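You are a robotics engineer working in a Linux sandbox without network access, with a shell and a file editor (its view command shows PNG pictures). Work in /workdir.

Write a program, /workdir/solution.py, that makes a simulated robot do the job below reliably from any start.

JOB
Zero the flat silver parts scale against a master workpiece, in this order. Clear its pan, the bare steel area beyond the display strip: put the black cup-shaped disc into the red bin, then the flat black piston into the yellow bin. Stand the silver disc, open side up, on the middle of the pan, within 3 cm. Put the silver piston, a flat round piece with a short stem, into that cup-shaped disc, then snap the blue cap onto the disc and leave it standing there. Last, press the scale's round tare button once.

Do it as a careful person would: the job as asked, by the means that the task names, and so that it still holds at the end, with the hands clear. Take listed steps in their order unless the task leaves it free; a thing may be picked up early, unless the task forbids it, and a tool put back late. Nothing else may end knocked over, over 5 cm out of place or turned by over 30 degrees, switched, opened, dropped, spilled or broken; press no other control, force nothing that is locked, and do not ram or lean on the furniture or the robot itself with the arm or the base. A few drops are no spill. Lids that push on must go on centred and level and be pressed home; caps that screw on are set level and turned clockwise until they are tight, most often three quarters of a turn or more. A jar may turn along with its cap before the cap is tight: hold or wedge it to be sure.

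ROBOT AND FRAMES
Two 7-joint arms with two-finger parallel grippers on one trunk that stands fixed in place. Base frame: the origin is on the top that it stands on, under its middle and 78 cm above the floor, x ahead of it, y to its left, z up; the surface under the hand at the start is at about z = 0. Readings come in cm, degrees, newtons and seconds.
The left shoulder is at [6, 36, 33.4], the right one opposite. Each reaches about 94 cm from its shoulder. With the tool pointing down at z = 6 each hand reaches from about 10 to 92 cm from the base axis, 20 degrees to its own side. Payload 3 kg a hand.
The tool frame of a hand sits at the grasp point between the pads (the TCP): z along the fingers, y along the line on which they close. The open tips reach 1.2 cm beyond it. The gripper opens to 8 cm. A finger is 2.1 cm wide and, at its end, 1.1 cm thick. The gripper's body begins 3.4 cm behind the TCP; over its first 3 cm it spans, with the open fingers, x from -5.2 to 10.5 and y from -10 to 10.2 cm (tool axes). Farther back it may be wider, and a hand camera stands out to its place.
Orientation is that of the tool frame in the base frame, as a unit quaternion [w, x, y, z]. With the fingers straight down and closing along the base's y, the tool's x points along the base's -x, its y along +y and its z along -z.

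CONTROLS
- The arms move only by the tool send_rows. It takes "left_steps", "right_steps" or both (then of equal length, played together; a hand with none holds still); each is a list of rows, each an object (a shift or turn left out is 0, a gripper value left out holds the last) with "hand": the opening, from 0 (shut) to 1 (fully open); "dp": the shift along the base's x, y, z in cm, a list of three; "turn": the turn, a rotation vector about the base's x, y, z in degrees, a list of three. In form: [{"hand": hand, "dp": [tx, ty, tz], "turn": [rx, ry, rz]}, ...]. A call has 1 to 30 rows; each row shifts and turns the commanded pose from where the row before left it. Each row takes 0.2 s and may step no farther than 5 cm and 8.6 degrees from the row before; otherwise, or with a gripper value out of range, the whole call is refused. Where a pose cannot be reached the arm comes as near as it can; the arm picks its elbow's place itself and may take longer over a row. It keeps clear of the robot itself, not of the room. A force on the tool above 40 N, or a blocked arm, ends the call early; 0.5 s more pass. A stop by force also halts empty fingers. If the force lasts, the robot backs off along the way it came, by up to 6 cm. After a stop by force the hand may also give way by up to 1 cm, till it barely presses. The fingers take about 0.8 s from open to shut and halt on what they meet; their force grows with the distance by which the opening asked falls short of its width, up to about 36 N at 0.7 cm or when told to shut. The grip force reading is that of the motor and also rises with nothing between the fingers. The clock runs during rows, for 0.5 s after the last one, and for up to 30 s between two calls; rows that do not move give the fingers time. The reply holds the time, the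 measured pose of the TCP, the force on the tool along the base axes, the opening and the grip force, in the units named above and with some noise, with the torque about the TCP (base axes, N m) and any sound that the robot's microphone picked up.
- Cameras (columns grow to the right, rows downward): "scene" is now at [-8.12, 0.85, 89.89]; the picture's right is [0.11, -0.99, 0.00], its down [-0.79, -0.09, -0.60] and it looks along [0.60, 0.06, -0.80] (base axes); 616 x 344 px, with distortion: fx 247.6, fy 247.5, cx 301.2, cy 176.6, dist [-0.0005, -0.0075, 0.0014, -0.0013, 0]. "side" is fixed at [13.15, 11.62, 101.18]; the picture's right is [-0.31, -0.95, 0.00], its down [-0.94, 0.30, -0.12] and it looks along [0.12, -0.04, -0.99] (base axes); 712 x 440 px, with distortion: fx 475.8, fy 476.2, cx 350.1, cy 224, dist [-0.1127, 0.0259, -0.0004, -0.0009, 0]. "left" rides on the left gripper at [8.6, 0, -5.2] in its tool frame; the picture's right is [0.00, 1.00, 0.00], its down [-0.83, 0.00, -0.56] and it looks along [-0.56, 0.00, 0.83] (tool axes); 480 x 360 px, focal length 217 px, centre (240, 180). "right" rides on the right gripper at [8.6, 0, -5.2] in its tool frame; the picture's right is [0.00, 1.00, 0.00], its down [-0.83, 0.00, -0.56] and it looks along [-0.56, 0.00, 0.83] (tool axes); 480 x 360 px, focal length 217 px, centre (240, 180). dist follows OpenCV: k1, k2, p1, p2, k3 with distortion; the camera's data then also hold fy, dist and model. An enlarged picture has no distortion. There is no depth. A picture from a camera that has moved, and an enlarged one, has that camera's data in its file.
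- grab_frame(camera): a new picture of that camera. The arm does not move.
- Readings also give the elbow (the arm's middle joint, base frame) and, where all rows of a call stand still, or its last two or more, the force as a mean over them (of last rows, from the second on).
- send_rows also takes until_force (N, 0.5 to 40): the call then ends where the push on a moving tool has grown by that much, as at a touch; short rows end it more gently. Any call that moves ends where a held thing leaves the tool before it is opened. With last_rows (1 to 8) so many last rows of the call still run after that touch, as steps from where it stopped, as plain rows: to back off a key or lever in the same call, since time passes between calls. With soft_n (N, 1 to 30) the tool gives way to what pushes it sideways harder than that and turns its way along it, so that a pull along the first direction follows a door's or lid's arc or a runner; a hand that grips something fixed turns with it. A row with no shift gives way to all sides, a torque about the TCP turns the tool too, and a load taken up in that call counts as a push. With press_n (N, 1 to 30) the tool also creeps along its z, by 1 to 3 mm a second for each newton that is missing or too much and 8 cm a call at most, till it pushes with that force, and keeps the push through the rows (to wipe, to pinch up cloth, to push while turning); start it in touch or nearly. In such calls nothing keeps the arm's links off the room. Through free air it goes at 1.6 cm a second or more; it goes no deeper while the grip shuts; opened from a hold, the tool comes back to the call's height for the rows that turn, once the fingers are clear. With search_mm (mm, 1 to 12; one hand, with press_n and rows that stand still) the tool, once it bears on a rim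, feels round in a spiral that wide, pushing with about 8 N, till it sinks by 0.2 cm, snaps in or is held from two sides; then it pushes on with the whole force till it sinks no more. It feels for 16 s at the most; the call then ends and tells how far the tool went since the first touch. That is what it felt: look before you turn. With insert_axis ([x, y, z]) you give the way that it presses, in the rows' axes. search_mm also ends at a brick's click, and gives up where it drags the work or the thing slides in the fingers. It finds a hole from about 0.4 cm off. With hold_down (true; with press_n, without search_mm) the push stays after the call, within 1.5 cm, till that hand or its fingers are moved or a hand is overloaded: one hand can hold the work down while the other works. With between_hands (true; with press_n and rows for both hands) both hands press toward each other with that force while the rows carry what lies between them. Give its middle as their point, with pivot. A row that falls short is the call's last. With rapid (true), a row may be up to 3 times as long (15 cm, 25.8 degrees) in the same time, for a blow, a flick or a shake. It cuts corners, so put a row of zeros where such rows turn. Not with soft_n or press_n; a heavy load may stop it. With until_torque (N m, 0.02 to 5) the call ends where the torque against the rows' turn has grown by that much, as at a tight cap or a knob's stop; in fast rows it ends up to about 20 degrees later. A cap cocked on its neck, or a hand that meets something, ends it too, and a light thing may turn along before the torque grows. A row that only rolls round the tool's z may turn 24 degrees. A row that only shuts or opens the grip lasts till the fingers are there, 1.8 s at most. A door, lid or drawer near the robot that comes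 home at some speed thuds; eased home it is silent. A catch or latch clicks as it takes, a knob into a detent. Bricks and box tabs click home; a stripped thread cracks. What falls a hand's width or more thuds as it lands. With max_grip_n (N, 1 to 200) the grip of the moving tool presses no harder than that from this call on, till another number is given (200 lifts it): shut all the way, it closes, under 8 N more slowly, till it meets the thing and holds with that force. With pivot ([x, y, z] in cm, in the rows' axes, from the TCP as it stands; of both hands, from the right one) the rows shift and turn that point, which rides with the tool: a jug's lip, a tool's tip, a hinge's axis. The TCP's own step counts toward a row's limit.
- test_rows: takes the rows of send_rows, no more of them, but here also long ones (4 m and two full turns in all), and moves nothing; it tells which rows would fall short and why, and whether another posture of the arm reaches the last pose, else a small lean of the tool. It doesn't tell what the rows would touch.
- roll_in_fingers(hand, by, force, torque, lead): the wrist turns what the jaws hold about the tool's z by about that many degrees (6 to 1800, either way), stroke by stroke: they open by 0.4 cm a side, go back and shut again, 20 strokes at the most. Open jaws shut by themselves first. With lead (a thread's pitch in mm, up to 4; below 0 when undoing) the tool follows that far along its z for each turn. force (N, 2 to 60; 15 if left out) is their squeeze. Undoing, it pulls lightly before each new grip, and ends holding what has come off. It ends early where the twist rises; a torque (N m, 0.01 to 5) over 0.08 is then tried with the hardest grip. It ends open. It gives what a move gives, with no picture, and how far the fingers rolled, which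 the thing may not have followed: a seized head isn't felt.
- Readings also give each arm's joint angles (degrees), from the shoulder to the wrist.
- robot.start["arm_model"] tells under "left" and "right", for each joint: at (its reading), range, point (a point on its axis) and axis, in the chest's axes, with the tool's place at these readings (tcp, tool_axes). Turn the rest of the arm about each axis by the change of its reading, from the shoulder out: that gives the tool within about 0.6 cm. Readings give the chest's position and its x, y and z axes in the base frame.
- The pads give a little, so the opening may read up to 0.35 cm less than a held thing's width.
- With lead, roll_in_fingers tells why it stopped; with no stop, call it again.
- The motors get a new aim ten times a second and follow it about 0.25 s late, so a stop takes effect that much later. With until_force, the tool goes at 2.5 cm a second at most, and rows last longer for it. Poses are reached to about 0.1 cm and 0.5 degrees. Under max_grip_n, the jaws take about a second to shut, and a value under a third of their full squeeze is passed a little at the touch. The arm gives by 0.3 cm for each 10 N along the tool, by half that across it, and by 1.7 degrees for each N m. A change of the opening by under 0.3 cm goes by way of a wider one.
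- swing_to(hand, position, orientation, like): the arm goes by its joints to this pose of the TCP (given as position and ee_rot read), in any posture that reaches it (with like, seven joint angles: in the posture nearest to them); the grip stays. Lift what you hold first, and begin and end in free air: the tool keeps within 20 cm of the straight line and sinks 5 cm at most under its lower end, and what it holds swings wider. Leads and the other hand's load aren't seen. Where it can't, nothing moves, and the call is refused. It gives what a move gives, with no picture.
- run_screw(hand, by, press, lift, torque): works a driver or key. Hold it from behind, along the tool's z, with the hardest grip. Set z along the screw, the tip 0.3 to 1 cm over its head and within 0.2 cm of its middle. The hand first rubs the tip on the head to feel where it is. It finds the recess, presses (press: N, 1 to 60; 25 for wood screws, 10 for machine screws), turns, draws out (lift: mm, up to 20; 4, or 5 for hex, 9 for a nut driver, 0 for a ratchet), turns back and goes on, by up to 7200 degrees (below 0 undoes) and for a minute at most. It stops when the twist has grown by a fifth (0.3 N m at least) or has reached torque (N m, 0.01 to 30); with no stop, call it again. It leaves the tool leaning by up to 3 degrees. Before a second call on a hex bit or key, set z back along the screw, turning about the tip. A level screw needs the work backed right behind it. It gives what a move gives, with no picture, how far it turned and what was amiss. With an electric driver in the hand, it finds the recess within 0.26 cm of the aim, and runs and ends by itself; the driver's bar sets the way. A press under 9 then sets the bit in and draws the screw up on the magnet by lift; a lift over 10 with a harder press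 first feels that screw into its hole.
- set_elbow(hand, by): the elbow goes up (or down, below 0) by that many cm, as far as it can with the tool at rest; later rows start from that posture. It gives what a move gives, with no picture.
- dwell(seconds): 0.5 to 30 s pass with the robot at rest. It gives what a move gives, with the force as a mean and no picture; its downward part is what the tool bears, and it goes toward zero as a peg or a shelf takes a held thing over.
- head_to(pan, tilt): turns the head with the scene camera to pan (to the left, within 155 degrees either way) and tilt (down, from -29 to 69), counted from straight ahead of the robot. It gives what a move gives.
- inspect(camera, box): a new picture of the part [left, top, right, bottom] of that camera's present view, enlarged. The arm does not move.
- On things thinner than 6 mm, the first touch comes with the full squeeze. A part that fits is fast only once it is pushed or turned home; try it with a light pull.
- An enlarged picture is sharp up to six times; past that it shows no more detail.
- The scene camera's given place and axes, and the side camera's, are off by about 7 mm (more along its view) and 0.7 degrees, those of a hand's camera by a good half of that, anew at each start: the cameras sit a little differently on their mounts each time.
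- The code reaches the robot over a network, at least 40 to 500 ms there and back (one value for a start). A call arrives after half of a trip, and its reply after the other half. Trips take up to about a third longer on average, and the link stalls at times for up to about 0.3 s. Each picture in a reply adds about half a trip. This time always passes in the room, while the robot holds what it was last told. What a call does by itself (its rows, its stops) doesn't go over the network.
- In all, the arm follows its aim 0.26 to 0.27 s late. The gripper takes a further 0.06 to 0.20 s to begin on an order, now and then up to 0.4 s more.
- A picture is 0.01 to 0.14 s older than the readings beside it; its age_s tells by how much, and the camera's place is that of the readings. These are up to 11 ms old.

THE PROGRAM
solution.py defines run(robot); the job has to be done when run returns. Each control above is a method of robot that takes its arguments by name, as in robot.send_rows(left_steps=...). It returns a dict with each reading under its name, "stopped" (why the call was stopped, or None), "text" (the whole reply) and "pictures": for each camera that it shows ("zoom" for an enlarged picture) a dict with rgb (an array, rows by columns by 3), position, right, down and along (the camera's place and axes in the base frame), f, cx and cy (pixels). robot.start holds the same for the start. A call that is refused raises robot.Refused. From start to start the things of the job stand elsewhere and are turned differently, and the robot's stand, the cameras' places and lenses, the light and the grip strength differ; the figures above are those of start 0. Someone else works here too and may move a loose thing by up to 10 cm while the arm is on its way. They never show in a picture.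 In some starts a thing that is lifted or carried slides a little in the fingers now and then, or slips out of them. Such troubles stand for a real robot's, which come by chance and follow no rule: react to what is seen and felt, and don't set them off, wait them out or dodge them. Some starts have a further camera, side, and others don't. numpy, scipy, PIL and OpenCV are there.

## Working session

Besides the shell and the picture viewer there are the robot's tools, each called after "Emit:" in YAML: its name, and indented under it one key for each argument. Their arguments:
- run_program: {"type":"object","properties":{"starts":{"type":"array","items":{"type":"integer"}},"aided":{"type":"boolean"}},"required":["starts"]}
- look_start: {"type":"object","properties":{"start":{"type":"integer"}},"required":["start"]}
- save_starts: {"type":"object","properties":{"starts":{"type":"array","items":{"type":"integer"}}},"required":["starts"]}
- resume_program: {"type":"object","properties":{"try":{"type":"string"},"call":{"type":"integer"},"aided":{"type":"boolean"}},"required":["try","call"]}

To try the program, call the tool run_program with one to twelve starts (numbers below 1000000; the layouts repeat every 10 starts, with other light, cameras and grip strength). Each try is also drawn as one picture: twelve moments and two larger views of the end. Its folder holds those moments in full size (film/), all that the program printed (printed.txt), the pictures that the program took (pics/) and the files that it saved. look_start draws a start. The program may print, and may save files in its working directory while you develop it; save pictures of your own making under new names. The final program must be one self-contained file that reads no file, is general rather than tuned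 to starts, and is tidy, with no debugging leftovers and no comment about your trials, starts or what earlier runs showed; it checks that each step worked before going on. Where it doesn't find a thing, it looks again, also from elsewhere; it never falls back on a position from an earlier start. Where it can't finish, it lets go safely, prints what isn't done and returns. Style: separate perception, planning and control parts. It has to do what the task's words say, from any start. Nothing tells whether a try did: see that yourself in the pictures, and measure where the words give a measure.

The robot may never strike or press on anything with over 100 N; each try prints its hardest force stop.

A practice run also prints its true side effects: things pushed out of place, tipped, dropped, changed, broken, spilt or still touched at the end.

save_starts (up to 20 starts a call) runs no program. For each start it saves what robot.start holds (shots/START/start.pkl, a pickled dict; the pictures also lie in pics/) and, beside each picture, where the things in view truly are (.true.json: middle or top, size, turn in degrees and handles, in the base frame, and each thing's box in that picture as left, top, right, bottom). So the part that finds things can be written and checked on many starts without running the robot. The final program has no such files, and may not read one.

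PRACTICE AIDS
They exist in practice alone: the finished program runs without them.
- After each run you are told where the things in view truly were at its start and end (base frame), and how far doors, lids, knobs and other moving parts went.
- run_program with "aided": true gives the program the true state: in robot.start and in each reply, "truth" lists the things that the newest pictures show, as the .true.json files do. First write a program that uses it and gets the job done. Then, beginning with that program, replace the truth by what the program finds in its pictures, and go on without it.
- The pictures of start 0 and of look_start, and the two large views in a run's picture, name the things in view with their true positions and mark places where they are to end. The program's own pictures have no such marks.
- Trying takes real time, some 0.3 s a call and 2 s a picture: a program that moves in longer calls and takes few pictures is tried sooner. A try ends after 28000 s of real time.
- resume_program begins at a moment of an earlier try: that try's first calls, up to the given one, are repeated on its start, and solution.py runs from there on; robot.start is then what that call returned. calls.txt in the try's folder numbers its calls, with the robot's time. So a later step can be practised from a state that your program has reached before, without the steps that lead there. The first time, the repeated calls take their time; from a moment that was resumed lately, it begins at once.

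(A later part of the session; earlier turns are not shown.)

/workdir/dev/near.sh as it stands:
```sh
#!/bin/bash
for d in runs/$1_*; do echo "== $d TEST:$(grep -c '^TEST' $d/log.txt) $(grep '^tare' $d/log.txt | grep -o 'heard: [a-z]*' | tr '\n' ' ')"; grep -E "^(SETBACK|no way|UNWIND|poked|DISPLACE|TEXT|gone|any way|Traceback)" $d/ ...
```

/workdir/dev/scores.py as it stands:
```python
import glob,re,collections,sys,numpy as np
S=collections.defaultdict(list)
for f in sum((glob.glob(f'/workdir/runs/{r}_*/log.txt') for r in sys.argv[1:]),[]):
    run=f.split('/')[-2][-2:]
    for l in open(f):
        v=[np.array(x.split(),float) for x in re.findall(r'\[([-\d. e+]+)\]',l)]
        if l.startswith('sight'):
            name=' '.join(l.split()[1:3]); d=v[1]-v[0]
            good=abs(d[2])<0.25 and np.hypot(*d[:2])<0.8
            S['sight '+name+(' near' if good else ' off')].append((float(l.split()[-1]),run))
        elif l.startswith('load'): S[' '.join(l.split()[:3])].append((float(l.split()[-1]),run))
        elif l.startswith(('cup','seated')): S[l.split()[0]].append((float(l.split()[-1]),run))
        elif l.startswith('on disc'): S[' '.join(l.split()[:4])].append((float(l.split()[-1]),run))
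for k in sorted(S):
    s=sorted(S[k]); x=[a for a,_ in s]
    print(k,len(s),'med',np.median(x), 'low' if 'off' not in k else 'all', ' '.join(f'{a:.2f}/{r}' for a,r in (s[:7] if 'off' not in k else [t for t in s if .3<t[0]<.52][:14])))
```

Emit:
run_program:
  starts: [155,156,157,158,159,160,161,162,163,164,165,166]

```text
start 155: the program ran to its end; ended at 406 s after 213 calls; force stops 0; side effects: none; picture: runs/066_start155/film.png
truly, at the start (base frame, cm): disc middle [31.8, -8.2, 2.9], turned 38.0 degrees; rejects bin middle [29.0, 24.2, 2.5], turned -152.0 degrees; piston middle [26.2, 0.4, 2.6], turned -75.0 degrees; pistons bin middle [37.3, -34.8, 2.5], turned -7.0 degrees; disc middle [13.9, 10.1, 1.3], turned 53.0 degrees; parts scale pan top [28.3, -2.8, 1.8], turned -90.0 degrees; piston middle [39.3, 8.5, 0.8], turned 19.0 degrees; parts scale tare button middle [20.3, -8.0, 1.9], slid to -0.0 (shut 0.0, open 0.2); disc middle [51.4, 11.1, 16.1], turned 0.0 degrees; pallet plate middle [54.5, 4.8, 13.0], turned 0.0 degrees; emergency stop middle [44.0, 39.9, 8.1], slid to 0.0 (shut 0.0, open 0.8); cap middle [37.0, -14.9, 0.4], turned 0.0 degrees; conveyor stop button middle [38.2, 39.9, 6.0], slid to -0.0 (shut 0.0, open 0.4); conveyor start button middle [38.2, 43.8, 6.0], slid to -0.0 (shut 0.0, open 0.4); belt speed dial middle [39.1, 48.5, 6.4], turned to 0.0 degrees (shut -45.0, open 45.0); main switch middle [44.6, 55.3, 6.4], turned to 90.0 degrees (shut 0.0, open 90.0)
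truly, at the end (base frame, cm): disc middle [29.5, 23.9, 1.4], turned 87.0 degrees; rejects bin middle [29.0, 24.2, 2.5], turned -152.0 degrees; piston middle [37.1, -34.4, 1.1], turned -84.0 degrees; pistons bin middle [37.3, -34.8, 2.5], turned -7.0 degrees; disc middle [28.4, -3.1, 3.1], turned 51.0 degrees; parts scale pan top [28.3, -2.8, 1.8], turned -90.0 degrees; piston middle [28.4, -3.1, 3.1], turned 22.0 degrees; parts scale tare button middle [20.3, -8.0, 1.9], slid to -0.0 (shut 0.0, open 0.2); pallet gate middle [42.1, 65.0, 13.5], slid to 0.0 (shut 0.0, open 2.4); press lever middle [38.5, 90.5, 32.0], turned to -0.0 degrees (shut 0.0, open 90.0); destination switch middle [39.3, 55.3, 6.4], turned to -45.0 degrees (shut -45.0, open 45.0); belt speed dial middle [39.1, 48.5, 6.4], turned to 0.0 degrees (shut -45.0, open 45.0); main switch middle [44.6, 55.3, 6.4], turned to 90.0 degrees (shut 0.0, open 90.0); conveyor start button middle [38.2, 43.8, 6.0], slid to -0.0 (shut 0.0, open 0.4); emergency stop middle [44.0, 39.9, 8.1], slid to 0.0 (shut 0.0, open 0.8); conveyor stop button middle [38.2, 39.9, 6.0], slid to -0.0 (shut 0.0, open 0.4)
truly, parts that move: parts scale tare button slides from 0 (shut) to 2 (open) mm: -0 at the start, -0 to -0 on the way, -0 at the end; emergency stop slides from 0 (shut) to 8 (open) mm: 0 at the start, 0 to 0 on the way, 0 at the end; conveyor stop button slides from 0 (shut) to 4 (open) mm: -0 at the start, -0 to -0 on the way, -0 at the end; conveyor start button slides from 0 (shut) to 4 (open) mm: -0 at the start, -0 to -0 on the way, -0 at the end; belt speed dial turns from -45 (shut) to 45 (open) degrees: 0 at the start, 0 to 0 on the way, 0 at the end; main switch turns from 0 (shut) to 90 (open) degrees: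 90 at the start, 90 to 90 on the way, 90 at the end; pallet gate slides from 0 (shut) to 24 (open) mm: 0 at the start, 0 to 0 on the way, 0 at the end; destination switch turns from -45 (shut) to 45 (open) degrees: -45 at the start, -45 to -45 on the way, -45 at the end
Done.

start 156: the program ran to its end; ended at 376 s after 202 calls; force stops 0; side effects: none; picture: runs/066_start156/film.png
truly, at the start (base frame, cm): disc middle [26.9, 1.2, 2.9], turned -35.0 degrees; rejects bin middle [38.2, 29.2, 2.5], turned -23.0 degrees; piston middle [35.4, 6.0, 2.6], turned 106.0 degrees; pistons bin middle [41.5, -18.4, 2.5], turned 107.0 degrees; disc middle [19.7, 17.7, 1.3], turned -88.0 degrees; parts scale pan top [31.8, 6.1, 1.8], turned -90.0 degrees; piston middle [40.5, 10.0, 0.8], turned 0.0 degrees; parts scale tare button middle [23.8, 0.9, 1.9], slid to -0.0 (shut 0.0, open 0.2); pallet plate middle [49.5, 9.8, 13.0], turned 0.0 degrees; disc middle [46.4, 16.1, 16.1], turned 0.0 degrees; emergency stop middle [39.0, 44.9, 8.1], slid to 0.0 (shut 0.0, open 0.8); cap middle [40.5, -6.0, 0.4], turned 0.0 degrees; conveyor stop button middle [33.2, 44.9, 6.0], slid to -0.0 (shut 0.0, open 0.4); conveyor start button middle [33.2, 48.8, 6.0], slid to -0.0 (shut 0.0, open 0.4); main switch middle [39.6, 60.3, 6.4], turned to 90.0 degrees (shut 0.0, open 90.0); belt speed dial middle [34.1, 53.5, 6.4], turned to 0.0 degrees (shut -45.0, open 45.0)
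truly, at the end (base frame, cm): disc middle [37.8, 29.0, 1.4], turned -125.0 degrees; rejects bin middle [38.2, 29.2, 2.5], turned -23.0 degrees; piston middle [41.5, -18.5, 1.1], turned 99.0 degrees; pistons bin middle [41.5, -18.4, 2.5], turned 107.0 degrees; disc middle [32.8, 6.1, 3.1], turned -85.0 degrees; parts scale pan top [31.8, 6.1, 1.8], turned -90.0 degrees; piston middle [32.9, 6.1, 3.1], turned 12.0 degrees; parts scale tare button middle [23.8, 0.9, 1.9], slid to -0.0 (shut 0.0, open 0.2); pallet gate middle [37.1, 70.0, 13.5], slid to 0.0 (shut 0.0, open 2.4); destination switch middle [34.3, 60.3, 6.4], turned to -45.0 degrees (shut -45.0, open 45.0); belt speed dial middle [34.1, 53.5, 6.4], turned to 0.0 degrees (shut -45.0, open 45.0); main switch middle [39.6, 60.3, 6.4], turned to 90.0 degrees (shut 0.0, open 90.0); emergency stop middle [39.0, 44.9, 8.1], slid to 0.0 (shut 0.0, open 0.8); conveyor start button middle [33.2, 48.8, 6.0], slid to -0.0 (shut 0.0, open 0.4); conveyor stop button middle [33.2, 44.9, 6.0], slid to -0.0 (shut 0.0, open 0.4)
truly, parts that move: parts scale tare button slides from 0 (shut) to 2 (open) mm: -0 at the start, -0 to -0 on the way, -0 at the end; emergency stop slides from 0 (shut) to 8 (open) mm: 0 at the start, 0 to 0 on the way, 0 at the end; conveyor stop button slides from 0 (shut) to 4 (open) mm: -0 at the start, -0 to -0 on the way, -0 at the end; conveyor start button slides from 0 (shut) to 4 (open) mm: -0 at the start, -0 to -0 on the way, -0 at the end; main switch turns from 0 (shut) to 90 (open) degrees: 90 at the start, 90 to 90 on the way, 90 at the end; belt speed dial turns from -45 (shut) to 45 (open) degrees: 0 at the start, 0 to 0 on the way, 0 at the end; pallet gate slides from 0 (shut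) to 24 (open) mm: 0 at the start, 0 to 0 on the way, 0 at the end; destination switch turns from -45 (shut) to 45 (open) degrees: -45 at the start, -45 to -45 on the way, -45 at the end
Setback: the black piston was no longer under the fingers.
Done.

start 157: the program ran to its end; ended at 307 s after 193 calls; force stops 0; side effects: none; picture: runs/066_start157/film.png
truly, at the start (base frame, cm): disc middle [40.8, 1.3, 2.9], turned -11.0 degrees; rejects bin middle [38.3, 28.0, 2.5], turned 21.0 degrees; piston middle [37.0, 6.8, 2.6], turned -168.0 degrees; pistons bin middle [47.9, -24.4, 2.5], turned 166.0 degrees; disc middle [34.9, 14.4, 1.3], turned 76.0 degrees; parts scale pan top [36.7, 1.1, 1.8], turned -90.0 degrees; piston middle [47.3, 9.6, 0.8], turned 2.0 degrees; parts scale tare button middle [28.7, -4.1, 1.9], slid to -0.0 (shut 0.0, open 0.2); emergency stop middle [49.0, 39.9, 8.1], slid to 0.0 (shut 0.0, open 0.8); disc middle [56.4, 11.1, 16.1], turned 0.0 degrees; conveyor stop button middle [43.2, 39.9, 6.0], slid to -0.0 (shut 0.0, open 0.4); conveyor start button middle [43.2, 43.8, 6.0], slid to -0.0 (shut 0.0, open 0.4); pallet plate middle [59.5, 4.8, 13.0], turned 0.0 degrees; belt speed dial middle [44.1, 48.5, 6.4], turned to 0.0 degrees (shut -45.0, open 45.0); main switch middle [49.6, 55.3, 6.4], turned to 90.0 degrees (shut 0.0, open 90.0); cap middle [45.4, -11.0, 0.4], turned 0.0 degrees
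truly, at the end (base frame, cm): disc middle [39.2, 28.2, 1.4], turned 40.0 degrees; rejects bin middle [38.3, 28.0, 2.5], turned 21.0 degrees; piston middle [47.9, -23.7, 1.1], turned -170.0 degrees; pistons bin middle [47.9, -24.4, 2.5], turned 166.0 degrees; disc middle [37.6, 1.4, 3.1], turned 89.0 degrees; parts scale pan top [36.7, 1.1, 1.8], turned -90.0 degrees; piston middle [37.6, 1.4, 3.1], turned 2.0 degrees; parts scale tare button middle [28.7, -4.1, 1.9], slid to -0.0 (shut 0.0, open 0.2); pallet gate middle [47.1, 65.0, 13.5], slid to 0.0 (shut 0.0, open 2.4); destination switch middle [44.3, 55.3, 6.4], turned to -45.0 degrees (shut -45.0, open 45.0); belt speed dial middle [44.1, 48.5, 6.4], turned to 0.0 degrees (shut -45.0, open 45.0); main switch middle [49.6, 55.3, 6.4], turned to 90.0 degrees (shut 0.0, open 90.0); conveyor start button middle [43.2, 43.8, 6.0], slid to -0.0 (shut 0.0, open 0.4); emergency stop middle [49.0, 39.9, 8.1], slid to 0.0 (shut 0.0, open 0.8); conveyor stop button middle [43.2, 39.9, 6.0], slid to -0.0 (shut 0.0, open 0.4); disc tray middle [26.5, 55.0, 0.8], turned 0.0 degrees
truly, parts that move: parts scale tare button slides from 0 (shut) to 2 (open) mm: -0 at the start, -0 to -0 on the way, -0 at the end; emergency stop slides from 0 (shut) to 8 (open) mm: 0 at the start, 0 to 0 on the way, 0 at the end; conveyor stop button slides from 0 (shut) to 4 (open) mm: -0 at the start, -0 to -0 on the way, -0 at the end; conveyor start button slides from 0 (shut) to 4 (open) mm: -0 at the start, -0 to -0 on the way, -0 at the end; belt speed dial turns from -45 (shut) to 45 (open) degrees: 0 at the start, 0 to 0 on the way, 0 at the end; main switch turns from 0 (shut) to 90 (open) degrees: 90 at the start, 90 to 90 on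 the way, 90 at the end; pallet gate slides from 0 (shut) to 24 (open) mm: 0 at the start, 0 to 0 on the way, 0 at the end; destination switch turns from -45 (shut) to 45 (open) degrees: -45 at the start, -45 to -45 on the way, -45 at the end
Setback: the black disc was not where it had been seen.
Setback: the black disc slipped out of the fingers.
Done.

start 158: the program ran to its end; ended at 402 s after 213 calls; force stops 0; side effects: none; picture: runs/066_start158/film.png
truly, at the start (base frame, cm): disc middle [22.1, -13.1, 2.9], turned 97.0 degrees; rejects bin middle [23.7, 18.7, 2.5], turned -157.0 degrees; piston middle [23.3, -4.4, 2.6], turned 0.0 degrees; pistons bin middle [27.2, -35.9, 2.5], turned -140.0 degrees; disc middle [14.9, 6.4, 1.3], turned 97.0 degrees; parts scale pan top [23.3, -7.9, 1.8], turned -90.0 degrees; piston middle [39.8, 0.6, 0.8], turned 28.0 degrees; parts scale tare button middle [15.3, -13.1, 1.9], slid to -0.0 (shut 0.0, open 0.2); disc middle [46.4, 11.1, 16.1], turned 0.0 degrees; pallet plate middle [49.5, 4.8, 13.0], turned 0.0 degrees; emergency stop middle [39.0, 39.9, 8.1], slid to 0.0 (shut 0.0, open 0.8)
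truly, at the end (base frame, cm): disc middle [23.9, 18.7, 1.4], turned 137.0 degrees; rejects bin middle [23.7, 18.7, 2.5], turned -157.0 degrees; piston middle [28.8, -34.7, 1.1], turned -20.0 degrees; pistons bin middle [27.2, -35.9, 2.5], turned -140.0 degrees; disc middle [23.4, -7.8, 3.1], turned 90.0 degrees; parts scale pan top [23.3, -7.9, 1.8], turned -90.0 degrees; piston middle [23.4, -7.8, 3.1], turned 30.0 degrees; parts scale tare button middle [15.3, -13.1, 1.9], slid to -0.0 (shut 0.0, open 0.2); pallet gate middle [37.1, 65.0, 13.5], slid to 0.0 (shut 0.0, open 2.4); destination switch middle [34.3, 55.3, 6.4], turned to -45.0 degrees (shut -45.0, open 45.0); main switch middle [39.6, 55.3, 6.4], turned to 90.0 degrees (shut 0.0, open 90.0); belt speed dial middle [34.1, 48.5, 6.4], turned to 0.0 degrees (shut -45.0, open 45.0); emergency stop middle [39.0, 39.9, 8.1], slid to 0.0 (shut 0.0, open 0.8); conveyor start button middle [33.2, 43.8, 6.0], slid to -0.0 (shut 0.0, open 0.4); conveyor stop button middle [33.2, 39.9, 6.0], slid to -0.0 (shut 0.0, open 0.4); measure button middle [23.6, 76.0, 2.7], slid to -0.0 (shut 0.0, open 0.4)
truly, parts that move: parts scale tare button slides from 0 (shut) to 2 (open) mm: -0 at the start, -0 to -0 on the way, -0 at the end; emergency stop slides from 0 (shut) to 8 (open) mm: 0 at the start, 0 to 0 on the way, 0 at the end; pallet gate slides from 0 (shut) to 24 (open) mm: 0 at the start, 0 to 0 on the way, 0 at the end; destination switch turns from -45 (shut) to 45 (open) degrees: -45 at the start, -45 to -45 on the way, -45 at the end; main switch turns from 0 (shut) to 90 (open) degrees: 90 at the start, 90 to 90 on the way, 90 at the end; belt speed dial turns from -45 (shut) to 45 (open) degrees: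 0 at the start, 0 to 0 on the way, 0 at the end; conveyor start button slides from 0 (shut) to 4 (open) mm: -0 at the start, -0 to -0 on the way, -0 at the end; conveyor stop button slides from 0 (shut) to 4 (open) mm: -0 at the start, -0 to -0 on the way, -0 at the end
Done.

start 159: the program ran to its end; ended at 424 s after 213 calls; force stops 0; side effects: none; picture: runs/066_start159/film.png
truly, at the start (base frame, cm): disc middle [30.7, -10.6, 2.9], turned 72.0 degrees; rejects bin middle [32.4, 23.5, 2.5], turned 101.0 degrees; piston middle [29.7, -3.0, 2.6], turned 47.0 degrees; pistons bin middle [37.8, -38.9, 2.5], turned -180.0 degrees; disc middle [29.2, 9.7, 1.3], turned -141.0 degrees; parts scale pan top [28.3, -7.9, 1.8], turned -90.0 degrees; piston middle [44.6, 0.3, 0.8], turned -21.0 degrees; parts scale tare button middle [20.3, -13.1, 1.9], slid to -0.0 (shut 0.0, open 0.2); disc middle [51.4, 6.1, 16.1], turned 0.0 degrees; pallet plate middle [54.5, -0.2, 13.0], turned 0.0 degrees; emergency stop middle [44.0, 34.9, 8.1], slid to 0.0 (shut 0.0, open 0.8); cap middle [37.0, -19.9, 0.4], turned 0.0 degrees; conveyor stop button middle [38.2, 34.9, 6.0], slid to -0.0 (shut 0.0, open 0.4); conveyor start button middle [38.2, 38.8, 6.0], slid to -0.0 (shut 0.0, open 0.4); belt speed dial middle [39.1, 43.5, 6.4], turned to 0.0 degrees (shut -45.0, open 45.0); main switch middle [44.6, 50.3, 6.4], turned to 90.0 degrees (shut 0.0, open 90.0)
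truly, at the end (base frame, cm): disc middle [32.4, 22.7, 1.4], turned 63.0 degrees; rejects bin middle [32.4, 23.5, 2.5], turned 101.0 degrees; piston middle [39.8, -39.6, 1.1], turned -4.0 degrees; pistons bin middle [37.8, -38.9, 2.5], turned -180.0 degrees; disc middle [28.8, -8.0, 3.1], turned -149.0 degrees; parts scale pan top [28.3, -7.9, 1.8], turned -90.0 degrees; piston middle [28.8, -8.0, 3.1], turned -58.0 degrees; parts scale tare button middle [20.3, -13.1, 1.9], slid to -0.0 (shut 0.0, open 0.2); pallet gate middle [42.1, 60.0, 13.5], slid to 0.0 (shut 0.0, open 2.4); press lever middle [38.5, 85.5, 32.0], turned to -0.0 degrees (shut 0.0, open 90.0); destination switch middle [39.3, 50.3, 6.4], turned to -45.0 degrees (shut -45.0, open 45.0); main switch middle [44.6, 50.3, 6.4], turned to 90.0 degrees (shut 0.0, open 90.0); belt speed dial middle [39.1, 43.5, 6.4], turned to 0.0 degrees (shut -45.0, open 45.0); press ram middle [35.0, 90.0, 19.5], slid to 0.0 (shut 0.0, open 6.6); conveyor start button middle [38.2, 38.8, 6.0], slid to -0.0 (shut 0.0, open 0.4); emergency stop middle [44.0, 34.9, 8.1], slid to 0.0 (shut 0.0, open 0.8)
truly, parts that move: parts scale tare button slides from 0 (shut) to 2 (open) mm: -0 at the start, -0 to -0 on the way, -0 at the end; emergency stop slides from 0 (shut) to 8 (open) mm: 0 at the start, 0 to 0 on the way, 0 at the end; conveyor stop button slides from 0 (shut) to 4 (open) mm: -0 at the start, -0 to -0 on the way, -0 at the end; conveyor start button slides from 0 (shut) to 4 (open) mm: -0 at the start, -0 to -0 on the way, -0 at the end; belt speed dial turns from -45 (shut) to 45 (open) degrees: 0 at the start, 0 to 0 on the way, 0 at the end; main switch turns from 0 (shut) to 90 (open) degrees: 90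 at the start, 90 to 90 on the way, 90 at the end; pallet gate slides from 0 (shut) to 24 (open) mm: 0 at the start, 0 to 0 on the way, 0 at the end; destination switch turns from -45 (shut) to 45 (open) degrees: -45 at the start, -45 to -45 on the way, -45 at the end
Done.

start 160: the program ran to its end; ended at 384 s after 207 calls; force stops 0; side effects: none; picture: runs/066_start160/film.png
truly, at the start (base frame, cm): disc middle [30.8, 6.7, 2.9], turned -151.0 degrees; rejects bin middle [39.5, 31.0, 2.5], turned -84.0 degrees; piston middle [36.3, 13.3, 2.6], turned -117.0 degrees; pistons bin middle [49.5, -13.6, 2.5], turned 88.0 degrees; disc middle [25.3, 22.3, 1.3], turned 169.0 degrees; parts scale pan top [33.3, 10.2, 1.8], turned -90.0 degrees; piston middle [48.0, 10.4, 0.8], turned -123.0 degrees; parts scale tare button middle [25.3, 5.0, 1.9], slid to -0.0 (shut 0.0, open 0.2); emergency stop middle [49.0, 44.9, 8.1], slid to 0.0 (shut 0.0, open 0.8); conveyor stop button middle [43.2, 44.9, 6.0], slid to -0.0 (shut 0.0, open 0.4); disc middle [56.4, 16.1, 16.1], turned 0.0 degrees; conveyor start button middle [43.2, 48.8, 6.0], slid to -0.0 (shut 0.0, open 0.4); pallet plate middle [59.5, 9.8, 13.0], turned 0.0 degrees; belt speed dial middle [44.1, 53.5, 6.4], turned to 0.0 degrees (shut -45.0, open 45.0); main switch middle [49.6, 60.3, 6.4], turned to 90.0 degrees (shut 0.0, open 90.0); destination switch middle [44.3, 60.3, 6.4], turned to -45.0 degrees (shut -45.0, open 45.0)
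truly, at the end (base frame, cm): disc middle [39.5, 30.7, 1.4], turned 178.0 degrees; rejects bin middle [39.5, 31.0, 2.5], turned -84.0 degrees; piston middle [49.3, -13.6, 1.1], turned -146.0 degrees; pistons bin middle [49.5, -13.6, 2.5], turned 88.0 degrees; disc middle [33.5, 10.4, 3.1], turned 149.0 degrees; parts scale pan top [33.3, 10.2, 1.8], turned -90.0 degrees; piston middle [33.4, 10.4, 3.1], turned -121.0 degrees; parts scale tare button middle [25.3, 5.0, 1.9], slid to -0.0 (shut 0.0, open 0.2); pallet gate middle [47.1, 70.0, 13.5], slid to 0.0 (shut 0.0, open 2.4); belt speed dial middle [44.1, 53.5, 6.4], turned to 0.0 degrees (shut -45.0, open 45.0); destination switch middle [44.3, 60.3, 6.4], turned to -45.0 degrees (shut -45.0, open 45.0); conveyor start button middle [43.2, 48.8, 6.0], slid to -0.0 (shut 0.0, open 0.4); emergency stop middle [49.0, 44.9, 8.1], slid to 0.0 (shut 0.0, open 0.8); main switch middle [49.6, 60.3, 6.4], turned to 90.0 degrees (shut 0.0, open 90.0); conveyor stop button middle [43.2, 44.9, 6.0], slid to -0.0 (shut 0.0, open 0.4); press lever middle [43.5, 95.5, 32.0], turned to -0.0 degrees (shut 0.0, open 90.0)
truly, parts that move: parts scale tare button slides from 0 (shut) to 2 (open) mm: -0 at the start, -0 to -0 on the way, -0 at the end; emergency stop slides from 0 (shut) to 8 (open) mm: 0 at the start, 0 to 0 on the way, 0 at the end; conveyor stop button slides from 0 (shut) to 4 (open) mm: -0 at the start, -0 to -0 on the way, -0 at the end; conveyor start button slides from 0 (shut) to 4 (open) mm: -0 at the start, -0 to -0 on the way, -0 at the end; belt speed dial turns from -45 (shut) to 45 (open) degrees: 0 at the start, 0 to 0 on the way, 0 at the end; main switch turns from 0 (shut) to 90 (open) degrees: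 90 at the start, 90 to 90 on the way, 90 at the end; destination switch turns from -45 (shut) to 45 (open) degrees: -45 at the start, -45 to -45 on the way, -45 at the end; pallet gate slides from 0 (shut) to 24 (open) mm: 0 at the start, 0 to 0 on the way, 0 at the end
Setback: the silver disc was no longer under the fingers.
Done.

start 161: the program ran to its end; ended at 381 s after 212 calls; force stops 0; side effects: none; picture: runs/066_start161/film.png
truly, at the start (base frame, cm): disc middle [26.0, -6.3, 2.9], turned 133.0 degrees; rejects bin middle [30.3, 30.7, 2.5], turned 11.0 degrees; piston middle [30.8, 4.4, 2.6], turned 67.0 degrees; pistons bin middle [35.9, -24.0, 2.5], turned -4.0 degrees; disc middle [24.5, 16.5, 1.3], turned -167.0 degrees; parts scale pan top [28.3, -0.5, 1.8], turned -90.0 degrees; piston middle [39.4, 4.1, 0.8], turned -43.0 degrees; parts scale tare button middle [20.3, -5.7, 1.9], slid to -0.0 (shut 0.0, open 0.2); disc middle [51.4, 16.1, 16.1], turned 0.0 degrees; pallet plate middle [54.5, 9.8, 13.0], turned 0.0 degrees; emergency stop middle [44.0, 44.9, 8.1], slid to 0.0 (shut 0.0, open 0.8); cap middle [37.0, -12.5, 0.4], turned 0.0 degrees; conveyor stop button middle [38.2, 44.9, 6.0], slid to -0.0 (shut 0.0, open 0.4); conveyor start button middle [38.2, 48.8, 6.0], slid to -0.0 (shut 0.0, open 0.4); belt speed dial middle [39.1, 53.5, 6.4], turned to 0.0 degrees (shut -45.0, open 45.0); main switch middle [44.6, 60.3, 6.4], turned to 90.0 degrees (shut 0.0, open 90.0)
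truly, at the end (base frame, cm): disc middle [30.5, 31.1, 1.4], turned 162.0 degrees; rejects bin middle [30.3, 30.7, 2.5], turned 12.0 degrees; piston middle [36.7, -23.9, 1.1], turned 47.0 degrees; pistons bin middle [35.9, -24.0, 2.5], turned -4.0 degrees; disc middle [28.2, -0.2, 3.1], turned -162.0 degrees; parts scale pan top [28.3, -0.5, 1.8], turned -90.0 degrees; piston middle [28.1, -0.2, 3.1], turned -43.0 degrees; parts scale tare button middle [20.3, -5.7, 1.9], slid to -0.0 (shut 0.0, open 0.2); pallet gate middle [42.1, 70.0, 13.5], slid to 0.0 (shut 0.0, open 2.4); belt speed dial middle [39.1, 53.5, 6.4], turned to 0.0 degrees (shut -45.0, open 45.0); destination switch middle [39.3, 60.3, 6.4], turned to -45.0 degrees (shut -45.0, open 45.0); conveyor start button middle [38.2, 48.8, 6.0], slid to -0.0 (shut 0.0, open 0.4); main switch middle [44.6, 60.3, 6.4], turned to 90.0 degrees (shut 0.0, open 90.0); emergency stop middle [44.0, 44.9, 8.1], slid to 0.0 (shut 0.0, open 0.8); conveyor stop button middle [38.2, 44.9, 6.0], slid to -0.0 (shut 0.0, open 0.4); press lever middle [38.5, 95.5, 32.0], turned to -0.0 degrees (shut 0.0, open 90.0)
truly, parts that move: parts scale tare button slides from 0 (shut) to 2 (open) mm: -0 at the start, -0 to -0 on the way, -0 at the end; emergency stop slides from 0 (shut) to 8 (open) mm: 0 at the start, 0 to 0 on the way, 0 at the end; conveyor stop button slides from 0 (shut) to 4 (open) mm: -0 at the start, -0 to -0 on the way, -0 at the end; conveyor start button slides from 0 (shut) to 4 (open) mm: -0 at the start, -0 to -0 on the way, -0 at the end; belt speed dial turns from -45 (shut) to 45 (open) degrees: 0 at the start, 0 to 0 on the way, 0 at the end; main switch turns from 0 (shut) to 90 (open) degrees: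 90 at the start, 90 to 90 on the way, 90 at the end; pallet gate slides from 0 (shut) to 24 (open) mm: 0 at the start, 0 to 0 on the way, 0 at the end; destination switch turns from -45 (shut) to 45 (open) degrees: -45 at the start, -45 to -45 on the way, -45 at the end
Done.

start 162: the program ran to its end; ended at 387 s after 205 calls; force stops 0; side effects: none; picture: runs/066_start162/film.png
truly, at the start (base frame, cm): disc middle [26.4, -9.1, 2.9], turned 82.0 degrees; rejects bin middle [28.5, 18.9, 2.5], turned -75.0 degrees; piston middle [24.3, -2.6, 2.6], turned -93.0 degrees; pistons bin middle [39.5, -29.2, 2.5], turned 172.0 degrees; disc middle [15.5, 9.5, 1.3], turned 166.0 degrees; parts scale pan top [23.3, -4.8, 1.8], turned -90.0 degrees; piston middle [35.5, -1.4, 0.8], turned -10.0 degrees; parts scale tare button middle [15.3, -10.0, 1.9], slid to -0.0 (shut 0.0, open 0.2); disc middle [46.4, 11.1, 16.1], turned 0.0 degrees; pallet plate middle [49.5, 4.8, 13.0], turned 0.0 degrees; cap middle [32.0, -16.8, 0.4], turned 0.0 degrees; emergency stop middle [39.0, 39.9, 8.1], slid to 0.0 (shut 0.0, open 0.8); conveyor stop button middle [33.2, 39.9, 6.0], slid to -0.0 (shut 0.0, open 0.4); conveyor start button middle [33.2, 43.8, 6.0], slid to -0.0 (shut 0.0, open 0.4); parts scale middle [21.5, -4.8, 0.9], turned -90.0 degrees
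truly, at the end (base frame, cm): disc middle [28.3, 18.3, 1.4], turned 62.0 degrees; rejects bin middle [28.5, 18.9, 2.5], turned -75.0 degrees; piston middle [42.2, -29.5, 1.1], turned -112.0 degrees; pistons bin middle [39.5, -29.2, 2.5], turned 172.0 degrees; disc middle [23.5, -5.2, 3.1], turned 160.0 degrees; parts scale pan top [23.3, -4.8, 1.8], turned -90.0 degrees; piston middle [23.4, -5.3, 3.1], turned 39.0 degrees; parts scale tare button middle [15.3, -10.0, 1.9], slid to -0.0 (shut 0.0, open 0.2); pallet gate middle [37.1, 65.0, 13.5], slid to 0.0 (shut 0.0, open 2.4); press lever middle [33.5, 90.5, 32.0], turned to -0.0 degrees (shut 0.0, open 90.0); destination switch middle [34.3, 55.3, 6.4], turned to -45.0 degrees (shut -45.0, open 45.0); main switch middle [39.6, 55.3, 6.4], turned to 90.0 degrees (shut 0.0, open 90.0); belt speed dial middle [34.1, 48.5, 6.4], turned to 0.0 degrees (shut -45.0, open 45.0); emergency stop middle [39.0, 39.9, 8.1], slid to 0.0 (shut 0.0, open 0.8); conveyor start button middle [33.2, 43.8, 6.0], slid to -0.0 (shut 0.0, open 0.4); conveyor stop button middle [33.2, 39.9, 6.0], slid to -0.0 (shut 0.0, open 0.4)
truly, parts that move: parts scale tare button slides from 0 (shut) to 2 (open) mm: -0 at the start, -0 to -0 on the way, -0 at the end; emergency stop slides from 0 (shut) to 8 (open) mm: 0 at the start, 0 to 0 on the way, 0 at the end; conveyor stop button slides from 0 (shut) to 4 (open) mm: -0 at the start, -0 to -0 on the way, -0 at the end; conveyor start button slides from 0 (shut) to 4 (open) mm: -0 at the start, -0 to -0 on the way, -0 at the end; pallet gate slides from 0 (shut) to 24 (open) mm: 0 at the start, 0 to 0 on the way, 0 at the end; press lever turns from 0 (shut) to 90 (open) degrees: -0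 at the start, -0 to -0 on the way, -0 at the end; destination switch turns from -45 (shut) to 45 (open) degrees: -45 at the start, -45 to -45 on the way, -45 at the end; main switch turns from 0 (shut) to 90 (open) degrees: 90 at the start, 90 to 90 on the way, 90 at the end
Done.

start 163: the program ran to its end; ended at 324 s after 179 calls; force stops 0; side effects: none; picture: runs/066_start163/film.png
truly, at the start (base frame, cm): disc middle [25.1, 2.6, 2.9], turned -81.0 degrees; rejects bin middle [26.4, 27.0, 2.5], turned -171.0 degrees; piston middle [23.5, 10.1, 2.6], turned 99.0 degrees; pistons bin middle [40.6, -28.5, 2.5], turned 78.0 degrees; disc middle [17.5, 17.0, 1.3], turned 0.0 degrees; parts scale pan top [20.8, 6.1, 1.8], turned -90.0 degrees; piston middle [36.9, 4.2, 0.8], turned -70.0 degrees; parts scale tare button middle [12.8, 0.9, 1.9], slid to -0.0 (shut 0.0, open 0.2); disc middle [46.4, 16.1, 16.1], turned 0.0 degrees; emergency stop middle [39.0, 44.9, 8.1], slid to 0.0 (shut 0.0, open 0.8); pallet plate middle [49.5, 9.8, 13.0], turned 0.0 degrees; conveyor stop button middle [33.2, 44.9, 6.0], slid to -0.0 (shut 0.0, open 0.4); conveyor start button middle [33.2, 48.8, 6.0], slid to -0.0 (shut 0.0, open 0.4); belt speed dial middle [34.1, 53.5, 6.4], turned to 0.0 degrees (shut -45.0, open 45.0); main switch middle [39.6, 60.3, 6.4], turned to 90.0 degrees (shut 0.0, open 90.0); destination switch middle [34.3, 60.3, 6.4], turned to -45.0 degrees (shut -45.0, open 45.0)
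truly, at the end (base frame, cm): disc middle [26.0, 27.1, 1.4], turned -41.0 degrees; rejects bin middle [26.4, 27.0, 2.5], turned -171.0 degrees; piston middle [40.9, -26.5, 1.1], turned 50.0 degrees; pistons bin middle [40.6, -28.5, 2.5], turned 77.0 degrees; disc middle [20.7, 6.2, 3.1], turned -6.0 degrees; parts scale pan top [20.8, 6.1, 1.8], turned -90.0 degrees; piston middle [20.8, 6.2, 3.1], turned -68.0 degrees; parts scale tare button middle [12.8, 0.9, 1.9], slid to -0.0 (shut 0.0, open 0.2); pallet gate middle [37.1, 70.0, 13.5], slid to 0.0 (shut 0.0, open 2.4); destination switch middle [34.3, 60.3, 6.4], turned to -45.0 degrees (shut -45.0, open 45.0); belt speed dial middle [34.1, 53.5, 6.4], turned to 0.0 degrees (shut -45.0, open 45.0); main switch middle [39.6, 60.3, 6.4], turned to 90.0 degrees (shut 0.0, open 90.0); emergency stop middle [39.0, 44.9, 8.1], slid to 0.0 (shut 0.0, open 0.8); conveyor start button middle [33.2, 48.8, 6.0], slid to -0.0 (shut 0.0, open 0.4); conveyor stop button middle [33.2, 44.9, 6.0], slid to -0.0 (shut 0.0, open 0.4); press lever middle [33.5, 95.5, 32.0], turned to -0.0 degrees (shut 0.0, open 90.0)
truly, parts that move: parts scale tare button slides from 0 (shut) to 2 (open) mm: -0 at the start, -0 to -0 on the way, -0 at the end; emergency stop slides from 0 (shut) to 8 (open) mm: 0 at the start, 0 to 0 on the way, 0 at the end; conveyor stop button slides from 0 (shut) to 4 (open) mm: -0 at the start, -0 to -0 on the way, -0 at the end; conveyor start button slides from 0 (shut) to 4 (open) mm: -0 at the start, -0 to -0 on the way, -0 at the end; belt speed dial turns from -45 (shut) to 45 (open) degrees: 0 at the start, 0 to 0 on the way, 0 at the end; main switch turns from 0 (shut) to 90 (open) degrees: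 90 at the start, 90 to 90 on the way, 90 at the end; destination switch turns from -45 (shut) to 45 (open) degrees: -45 at the start, -45 to -45 on the way, -45 at the end; pallet gate slides from 0 (shut) to 24 (open) mm: 0 at the start, 0 to 0 on the way, 0 at the end
Done.

start 164: the program ran to its end; ended at 324 s after 174 calls; force stops 0; side effects: none; picture: runs/066_start164/film.png
truly, at the start (base frame, cm): disc middle [21.8, 0.5, 2.9], turned -160.0 degrees; rejects bin middle [32.3, 23.0, 2.5], turned -165.0 degrees; piston middle [18.1, 7.2, 2.6], turned 32.0 degrees; pistons bin middle [38.4, -29.0, 2.5], turned -23.0 degrees; disc middle [16.5, 18.2, 1.3], turned -55.0 degrees; parts scale pan top [23.3, 5.5, 1.8], turned -90.0 degrees; piston middle [35.9, 7.1, 0.8], turned -166.0 degrees; parts scale tare button middle [15.3, 0.3, 1.9], slid to -0.0 (shut 0.0, open 0.2); pallet plate middle [49.5, 4.8, 13.0], turned 0.0 degrees; emergency stop middle [39.0, 39.9, 8.1], slid to 0.0 (shut 0.0, open 0.8); disc middle [46.4, 11.1, 16.1], turned 0.0 degrees; main switch middle [39.6, 55.3, 6.4], turned to 90.0 degrees (shut 0.0, open 90.0); conveyor stop button middle [33.2, 39.9, 6.0], slid to -0.0 (shut 0.0, open 0.4); belt speed dial middle [34.1, 48.5, 6.4], turned to 0.0 degrees (shut -45.0, open 45.0); conveyor start button middle [33.2, 43.8, 6.0], slid to -0.0 (shut 0.0, open 0.4); destination switch middle [34.3, 55.3, 6.4], turned to -45.0 degrees (shut -45.0, open 45.0)
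truly, at the end (base frame, cm): disc middle [32.2, 22.9, 1.4], turned -150.0 degrees; rejects bin middle [32.3, 23.0, 2.5], turned -165.0 degrees; piston middle [35.7, -25.5, 1.1], turned -3.0 degrees; pistons bin middle [38.4, -29.0, 2.5], turned -23.0 degrees; disc middle [23.2, 5.4, 3.1], turned -44.0 degrees; parts scale pan top [23.3, 5.5, 1.8], turned -90.0 degrees; piston middle [23.2, 5.4, 3.1], turned -134.0 degrees; parts scale tare button middle [15.3, 0.3, 1.9], slid to -0.0 (shut 0.0, open 0.2); pallet gate middle [37.1, 65.0, 13.5], slid to 0.0 (shut 0.0, open 2.4); press lever middle [33.5, 90.5, 32.0], turned to -0.0 degrees (shut 0.0, open 90.0); destination switch middle [34.3, 55.3, 6.4], turned to -45.0 degrees (shut -45.0, open 45.0); main switch middle [39.6, 55.3, 6.4], turned to 90.0 degrees (shut 0.0, open 90.0); belt speed dial middle [34.1, 48.5, 6.4], turned to 0.0 degrees (shut -45.0, open 45.0); emergency stop middle [39.0, 39.9, 8.1], slid to 0.0 (shut 0.0, open 0.8); conveyor start button middle [33.2, 43.8, 6.0], slid to -0.0 (shut 0.0, open 0.4); conveyor stop button middle [33.2, 39.9, 6.0], slid to -0.0 (shut 0.0, open 0.4)
truly, parts that move: parts scale tare button slides from 0 (shut) to 2 (open) mm: -0 at the start, -0 to -0 on the way, -0 at the end; emergency stop slides from 0 (shut) to 8 (open) mm: 0 at the start, 0 to 0 on the way, 0 at the end; main switch turns from 0 (shut) to 90 (open) degrees: 90 at the start, 90 to 90 on the way, 90 at the end; conveyor stop button slides from 0 (shut) to 4 (open) mm: -0 at the start, -0 to -0 on the way, -0 at the end; belt speed dial turns from -45 (shut) to 45 (open) degrees: 0 at the start, 0 to 0 on the way, 0 at the end; conveyor start button slides from 0 (shut) to 4 (open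) mm: -0 at the start, -0 to -0 on the way, -0 at the end; destination switch turns from -45 (shut) to 45 (open) degrees: -45 at the start, -45 to -45 on the way, -45 at the end; pallet gate slides from 0 (shut) to 24 (open) mm: 0 at the start, 0 to 0 on the way, 0 at the end
Setback: the black piston slipped out of the fingers.
Done.

start 165: the program ran to its end; ended at 431 s after 212 calls; force stops 0; side effects: none; picture: runs/066_start165/film.png
truly, at the start (base frame, cm): disc middle [31.8, -8.2, 2.9], turned 38.0 degrees; rejects bin middle [29.0, 24.2, 2.5], turned -152.0 degrees; piston middle [26.2, 0.4, 2.6], turned -75.0 degrees; pistons bin middle [37.3, -34.8, 2.5], turned -7.0 degrees; disc middle [13.9, 10.1, 1.3], turned 53.0 degrees; parts scale pan top [28.3, -2.8, 1.8], turned -90.0 degrees; piston middle [39.3, 8.5, 0.8], turned 19.0 degrees; parts scale tare button middle [20.3, -8.0, 1.9], slid to -0.0 (shut 0.0, open 0.2); disc middle [51.4, 11.1, 16.1], turned 0.0 degrees; pallet plate middle [54.5, 4.8, 13.0], turned 0.0 degrees; emergency stop middle [44.0, 39.9, 8.1], slid to 0.0 (shut 0.0, open 0.8); conveyor stop button middle [38.2, 39.9, 6.0], slid to -0.0 (shut 0.0, open 0.4); conveyor start button middle [38.2, 43.8, 6.0], slid to -0.0 (shut 0.0, open 0.4); belt speed dial middle [39.1, 48.5, 6.4], turned to 0.0 degrees (shut -45.0, open 45.0); main switch middle [44.6, 55.3, 6.4], turned to 90.0 degrees (shut 0.0, open 90.0); cap middle [37.0, -14.9, 0.4], turned 0.0 degrees
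truly, at the end (base frame, cm): disc middle [28.9, 25.1, 1.4], turned 88.0 degrees; rejects bin middle [29.0, 24.2, 2.5], turned -152.0 degrees; piston middle [37.1, -34.5, 1.1], turned -84.0 degrees; pistons bin middle [37.3, -34.8, 2.5], turned -7.0 degrees; disc middle [28.0, -2.7, 3.1], turned 49.0 degrees; parts scale pan top [28.3, -2.8, 1.8], turned -90.0 degrees; piston middle [28.0, -2.7, 3.1], turned 19.0 degrees; parts scale tare button middle [20.3, -8.0, 1.9], slid to -0.0 (shut 0.0, open 0.2); pallet gate middle [42.1, 65.0, 13.5], slid to 0.0 (shut 0.0, open 2.4); destination switch middle [39.3, 55.3, 6.4], turned to -45.0 degrees (shut -45.0, open 45.0); belt speed dial middle [39.1, 48.5, 6.4], turned to 0.0 degrees (shut -45.0, open 45.0); main switch middle [44.6, 55.3, 6.4], turned to 90.0 degrees (shut 0.0, open 90.0); conveyor start button middle [38.2, 43.8, 6.0], slid to -0.0 (shut 0.0, open 0.4); emergency stop middle [44.0, 39.9, 8.1], slid to 0.0 (shut 0.0, open 0.8); conveyor stop button middle [38.2, 39.9, 6.0], slid to -0.0 (shut 0.0, open 0.4); disc tray middle [21.5, 55.0, 0.8], turned 0.0 degrees
truly, parts that move: parts scale tare button slides from 0 (shut) to 2 (open) mm: -0 at the start, -0 to -0 on the way, -0 at the end; emergency stop slides from 0 (shut) to 8 (open) mm: 0 at the start, 0 to 0 on the way, 0 at the end; conveyor stop button slides from 0 (shut) to 4 (open) mm: -0 at the start, -0 to -0 on the way, -0 at the end; conveyor start button slides from 0 (shut) to 4 (open) mm: -0 at the start, -0 to -0 on the way, -0 at the end; belt speed dial turns from -45 (shut) to 45 (open) degrees: 0 at the start, 0 to 0 on the way, 0 at the end; main switch turns from 0 (shut) to 90 (open) degrees: 90 at the start, 90 to 90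 on the way, 90 at the end; pallet gate slides from 0 (shut) to 24 (open) mm: 0 at the start, 0 to 0 on the way, 0 at the end; destination switch turns from -45 (shut) to 45 (open) degrees: -45 at the start, -45 to -45 on the way, -45 at the end
Done.

start 166: the program ran to its end; ended at 336 s after 180 calls; force stops 0; side effects: none; picture: runs/066_start166/film.png
truly, at the start (base frame, cm): disc middle [26.9, 1.2, 2.9], turned -35.0 degrees; rejects bin middle [38.2, 29.2, 2.5], turned -23.0 degrees; piston middle [35.4, 6.0, 2.6], turned 106.0 degrees; pistons bin middle [41.5, -18.4, 2.5], turned 107.0 degrees; disc middle [19.7, 17.7, 1.3], turned -88.0 degrees; parts scale pan top [31.8, 6.1, 1.8], turned -90.0 degrees; piston middle [40.5, 10.0, 0.8], turned 0.0 degrees; parts scale tare button middle [23.8, 0.9, 1.9], slid to -0.0 (shut 0.0, open 0.2); disc middle [46.4, 16.1, 16.1], turned 0.0 degrees; pallet plate middle [49.5, 9.8, 13.0], turned 0.0 degrees; emergency stop middle [39.0, 44.9, 8.1], slid to 0.0 (shut 0.0, open 0.8); conveyor stop button middle [33.2, 44.9, 6.0], slid to -0.0 (shut 0.0, open 0.4); cap middle [40.5, -6.0, 0.4], turned 0.0 degrees; conveyor start button middle [33.2, 48.8, 6.0], slid to -0.0 (shut 0.0, open 0.4); belt speed dial middle [34.1, 53.5, 6.4], turned to 0.0 degrees (shut -45.0, open 45.0); main switch middle [39.6, 60.3, 6.4], turned to 90.0 degrees (shut 0.0, open 90.0)
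truly, at the end (base frame, cm): disc middle [36.8, 29.6, 1.4], turned 4.0 degrees; rejects bin middle [38.2, 29.2, 2.5], turned -23.0 degrees; piston middle [41.2, -18.1, 1.1], turned 107.0 degrees; pistons bin middle [41.5, -18.4, 2.5], turned 107.0 degrees; disc middle [31.9, 6.1, 3.1], turned -80.0 degrees; parts scale pan top [31.8, 6.1, 1.8], turned -90.0 degrees; piston middle [31.8, 6.1, 3.1], turned 11.0 degrees; parts scale tare button middle [23.8, 0.9, 1.9], slid to -0.0 (shut 0.0, open 0.2); pallet gate middle [37.1, 70.0, 13.5], slid to 0.0 (shut 0.0, open 2.4); destination switch middle [34.3, 60.3, 6.4], turned to -45.0 degrees (shut -45.0, open 45.0); belt speed dial middle [34.1, 53.5, 6.4], turned to 0.0 degrees (shut -45.0, open 45.0); main switch middle [39.6, 60.3, 6.4], turned to 90.0 degrees (shut 0.0, open 90.0); emergency stop middle [39.0, 44.9, 8.1], slid to 0.0 (shut 0.0, open 0.8); conveyor start button middle [33.2, 48.8, 6.0], slid to -0.0 (shut 0.0, open 0.4); conveyor stop button middle [33.2, 44.9, 6.0], slid to -0.0 (shut 0.0, open 0.4); press lever middle [33.5, 95.5, 32.0], turned to -0.0 degrees (shut 0.0, open 90.0)
truly, parts that move: parts scale tare button slides from 0 (shut) to 2 (open) mm: -0 at the start, -0 to -0 on the way, -0 at the end; emergency stop slides from 0 (shut) to 8 (open) mm: 0 at the start, 0 to 0 on the way, 0 at the end; conveyor stop button slides from 0 (shut) to 4 (open) mm: -0 at the start, -0 to -0 on the way, -0 at the end; conveyor start button slides from 0 (shut) to 4 (open) mm: -0 at the start, -0 to -0 on the way, -0 at the end; belt speed dial turns from -45 (shut) to 45 (open) degrees: 0 at the start, 0 to 0 on the way, 0 at the end; main switch turns from 0 (shut) to 90 (open) degrees: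 90 at the start, 90 to 90 on the way, 90 at the end; pallet gate slides from 0 (shut) to 24 (open) mm: 0 at the start, 0 to 0 on the way, 0 at the end; destination switch turns from -45 (shut) to 45 (open) degrees: -45 at the start, -45 to -45 on the way, -45 at the end
Done.
```

```bash
cd /workdir && cp -r src dev/src_066 && dev/near.sh 066 && python dev/scores.py 066 2>&1 | tail -30; cat dev/mont.py
```

```text
== runs/066_start155 TEST:0 heard: click 
== runs/066_start156 TEST:0 heard: click 
SETBACK the black piston was no longer under the fingers [35.2  6.1 10.7 ] 138.6 
== runs/066_start157 TEST:0 heard: click 
SETBACK the black disc was not where it had been seen [40.7  1.6 24.0] 44.2 
SETBACK the black disc slipped out of the fingers [38.3 28.0  3.6 ] 108.0 
== runs/066_start158 TEST:0 heard: click 
== runs/066_start159 TEST:0 heard: click 
== runs/066_start160 TEST:0 heard: click 
SETBACK the silver disc was no longer under the fingers [25.3  22.4  9.0] 173.8 
== runs/066_start161 TEST:0 heard: click 
== runs/066_start162 TEST:0 heard: click 
== runs/066_start163 TEST:0 heard: click 
== runs/066_start164 TEST:0 heard: click 
TEXT stopped in row 12 (right hand): the held thing left the tool; the commanded pose is now the measured one [] [ 37.8 -28.8  10.5] 0.0
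SETBACK the black piston slipped out of the fingers [ 37.8 -28.8  10.5] 140.2 
== runs/066_start165 TEST:0 heard: click 
== runs/066_start166 TEST:0 heard: click 
cup 25 med 0.61 low 0.51/57 0.52/60 0.53/56 0.53/66 0.55/60 0.56/61 0.57/55
load blue cap 13 med 0.68 low 0.59/60 0.60/60 0.63/65 0.64/59 0.65/61 0.66/62 0.68/64
load silver disc 12 med 0.535 low 0.47/60 0.49/66 0.50/65 0.52/56 0.53/61 0.53/64 0.54/63
load silver piston 12 med 0.705 low 0.62/58 0.64/66 0.67/56 0.68/59 0.70/55 0.70/57 0.71/61
on disc blue cap 12 med 0.71 low 0.68/61 0.69/63 0.70/55 0.70/60 0.70/65 0.71/56 0.71/59
seated 12 med 0.605 low 0.55/59 0.56/62 0.59/65 0.60/61 0.60/63 0.60/66 0.61/55
sight black disc near 41 med 0.7 low 0.61/57 0.63/65 0.64/60 0.64/66 0.66/58 0.66/61 0.66/65
sight black disc off 7 med 0.7 all 
sight black piston near 34 med 0.625 low 0.44/61 0.50/61 0.54/65 0.56/64 0.57/55 0.58/58 0.59/57
sight black piston off 17 med 0.7 all 
sight blue cap near 33 med 0.72 low 0.64/61 0.65/59 0.67/61 0.67/66 0.68/60 0.68/60 0.69/59
sight blue cap off 3 med 0.71 all 
sight capped disc near 24 med 0.72 low 0.67/60 0.67/60 0.69/61 0.70/55 0.70/56 0.70/63 0.70/65
sight silver disc near 53 med 0.61 low 0.49/56 0.51/66 0.52/60 0.53/58 0.55/55 0.55/63 0.56/59
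sight silver disc off 11 med 0.68 all 
sight silver piston near 28 med 0.63 low 0.52/66 0.57/55 0.57/59 0.58/61 0.59/58 0.59/60 0.60/65
sight silver piston off 8 med 0.715 all 
sight tare button near 11 med 0.72 low 0.61/59 0.64/65 0.65/55 0.65/58 0.66/62 0.72/63 0.79/64
sight tare button off 1 med 0.65 all 
import sys
from PIL import Image, ImageDraw
out=sys.argv[1]; cols=int(sys.argv[2]); fs=sys.argv[3:]
ims=[Image.open(f).convert('RGB') for f in fs]
w=min(max(i.size[0] for i in ims),1900//cols); h=int(w*max(i.size[1]/i.size[0] for i in ims))
M=Image.new('RGB',(w*cols,h*((len(ims)+cols-1)//cols)))
for k,(i,f) in enumerate(zip(ims,fs)):
    i=i.resize((w,int(w*i.size[1]/i.size[0])),Image.LANCZOS); ImageDraw.Draw(i).text((3,3),f[-32:],fill=(255,255,0)); M.paste(i,((k%cols)*w,(k//cols)*h))
M.save(out)
```

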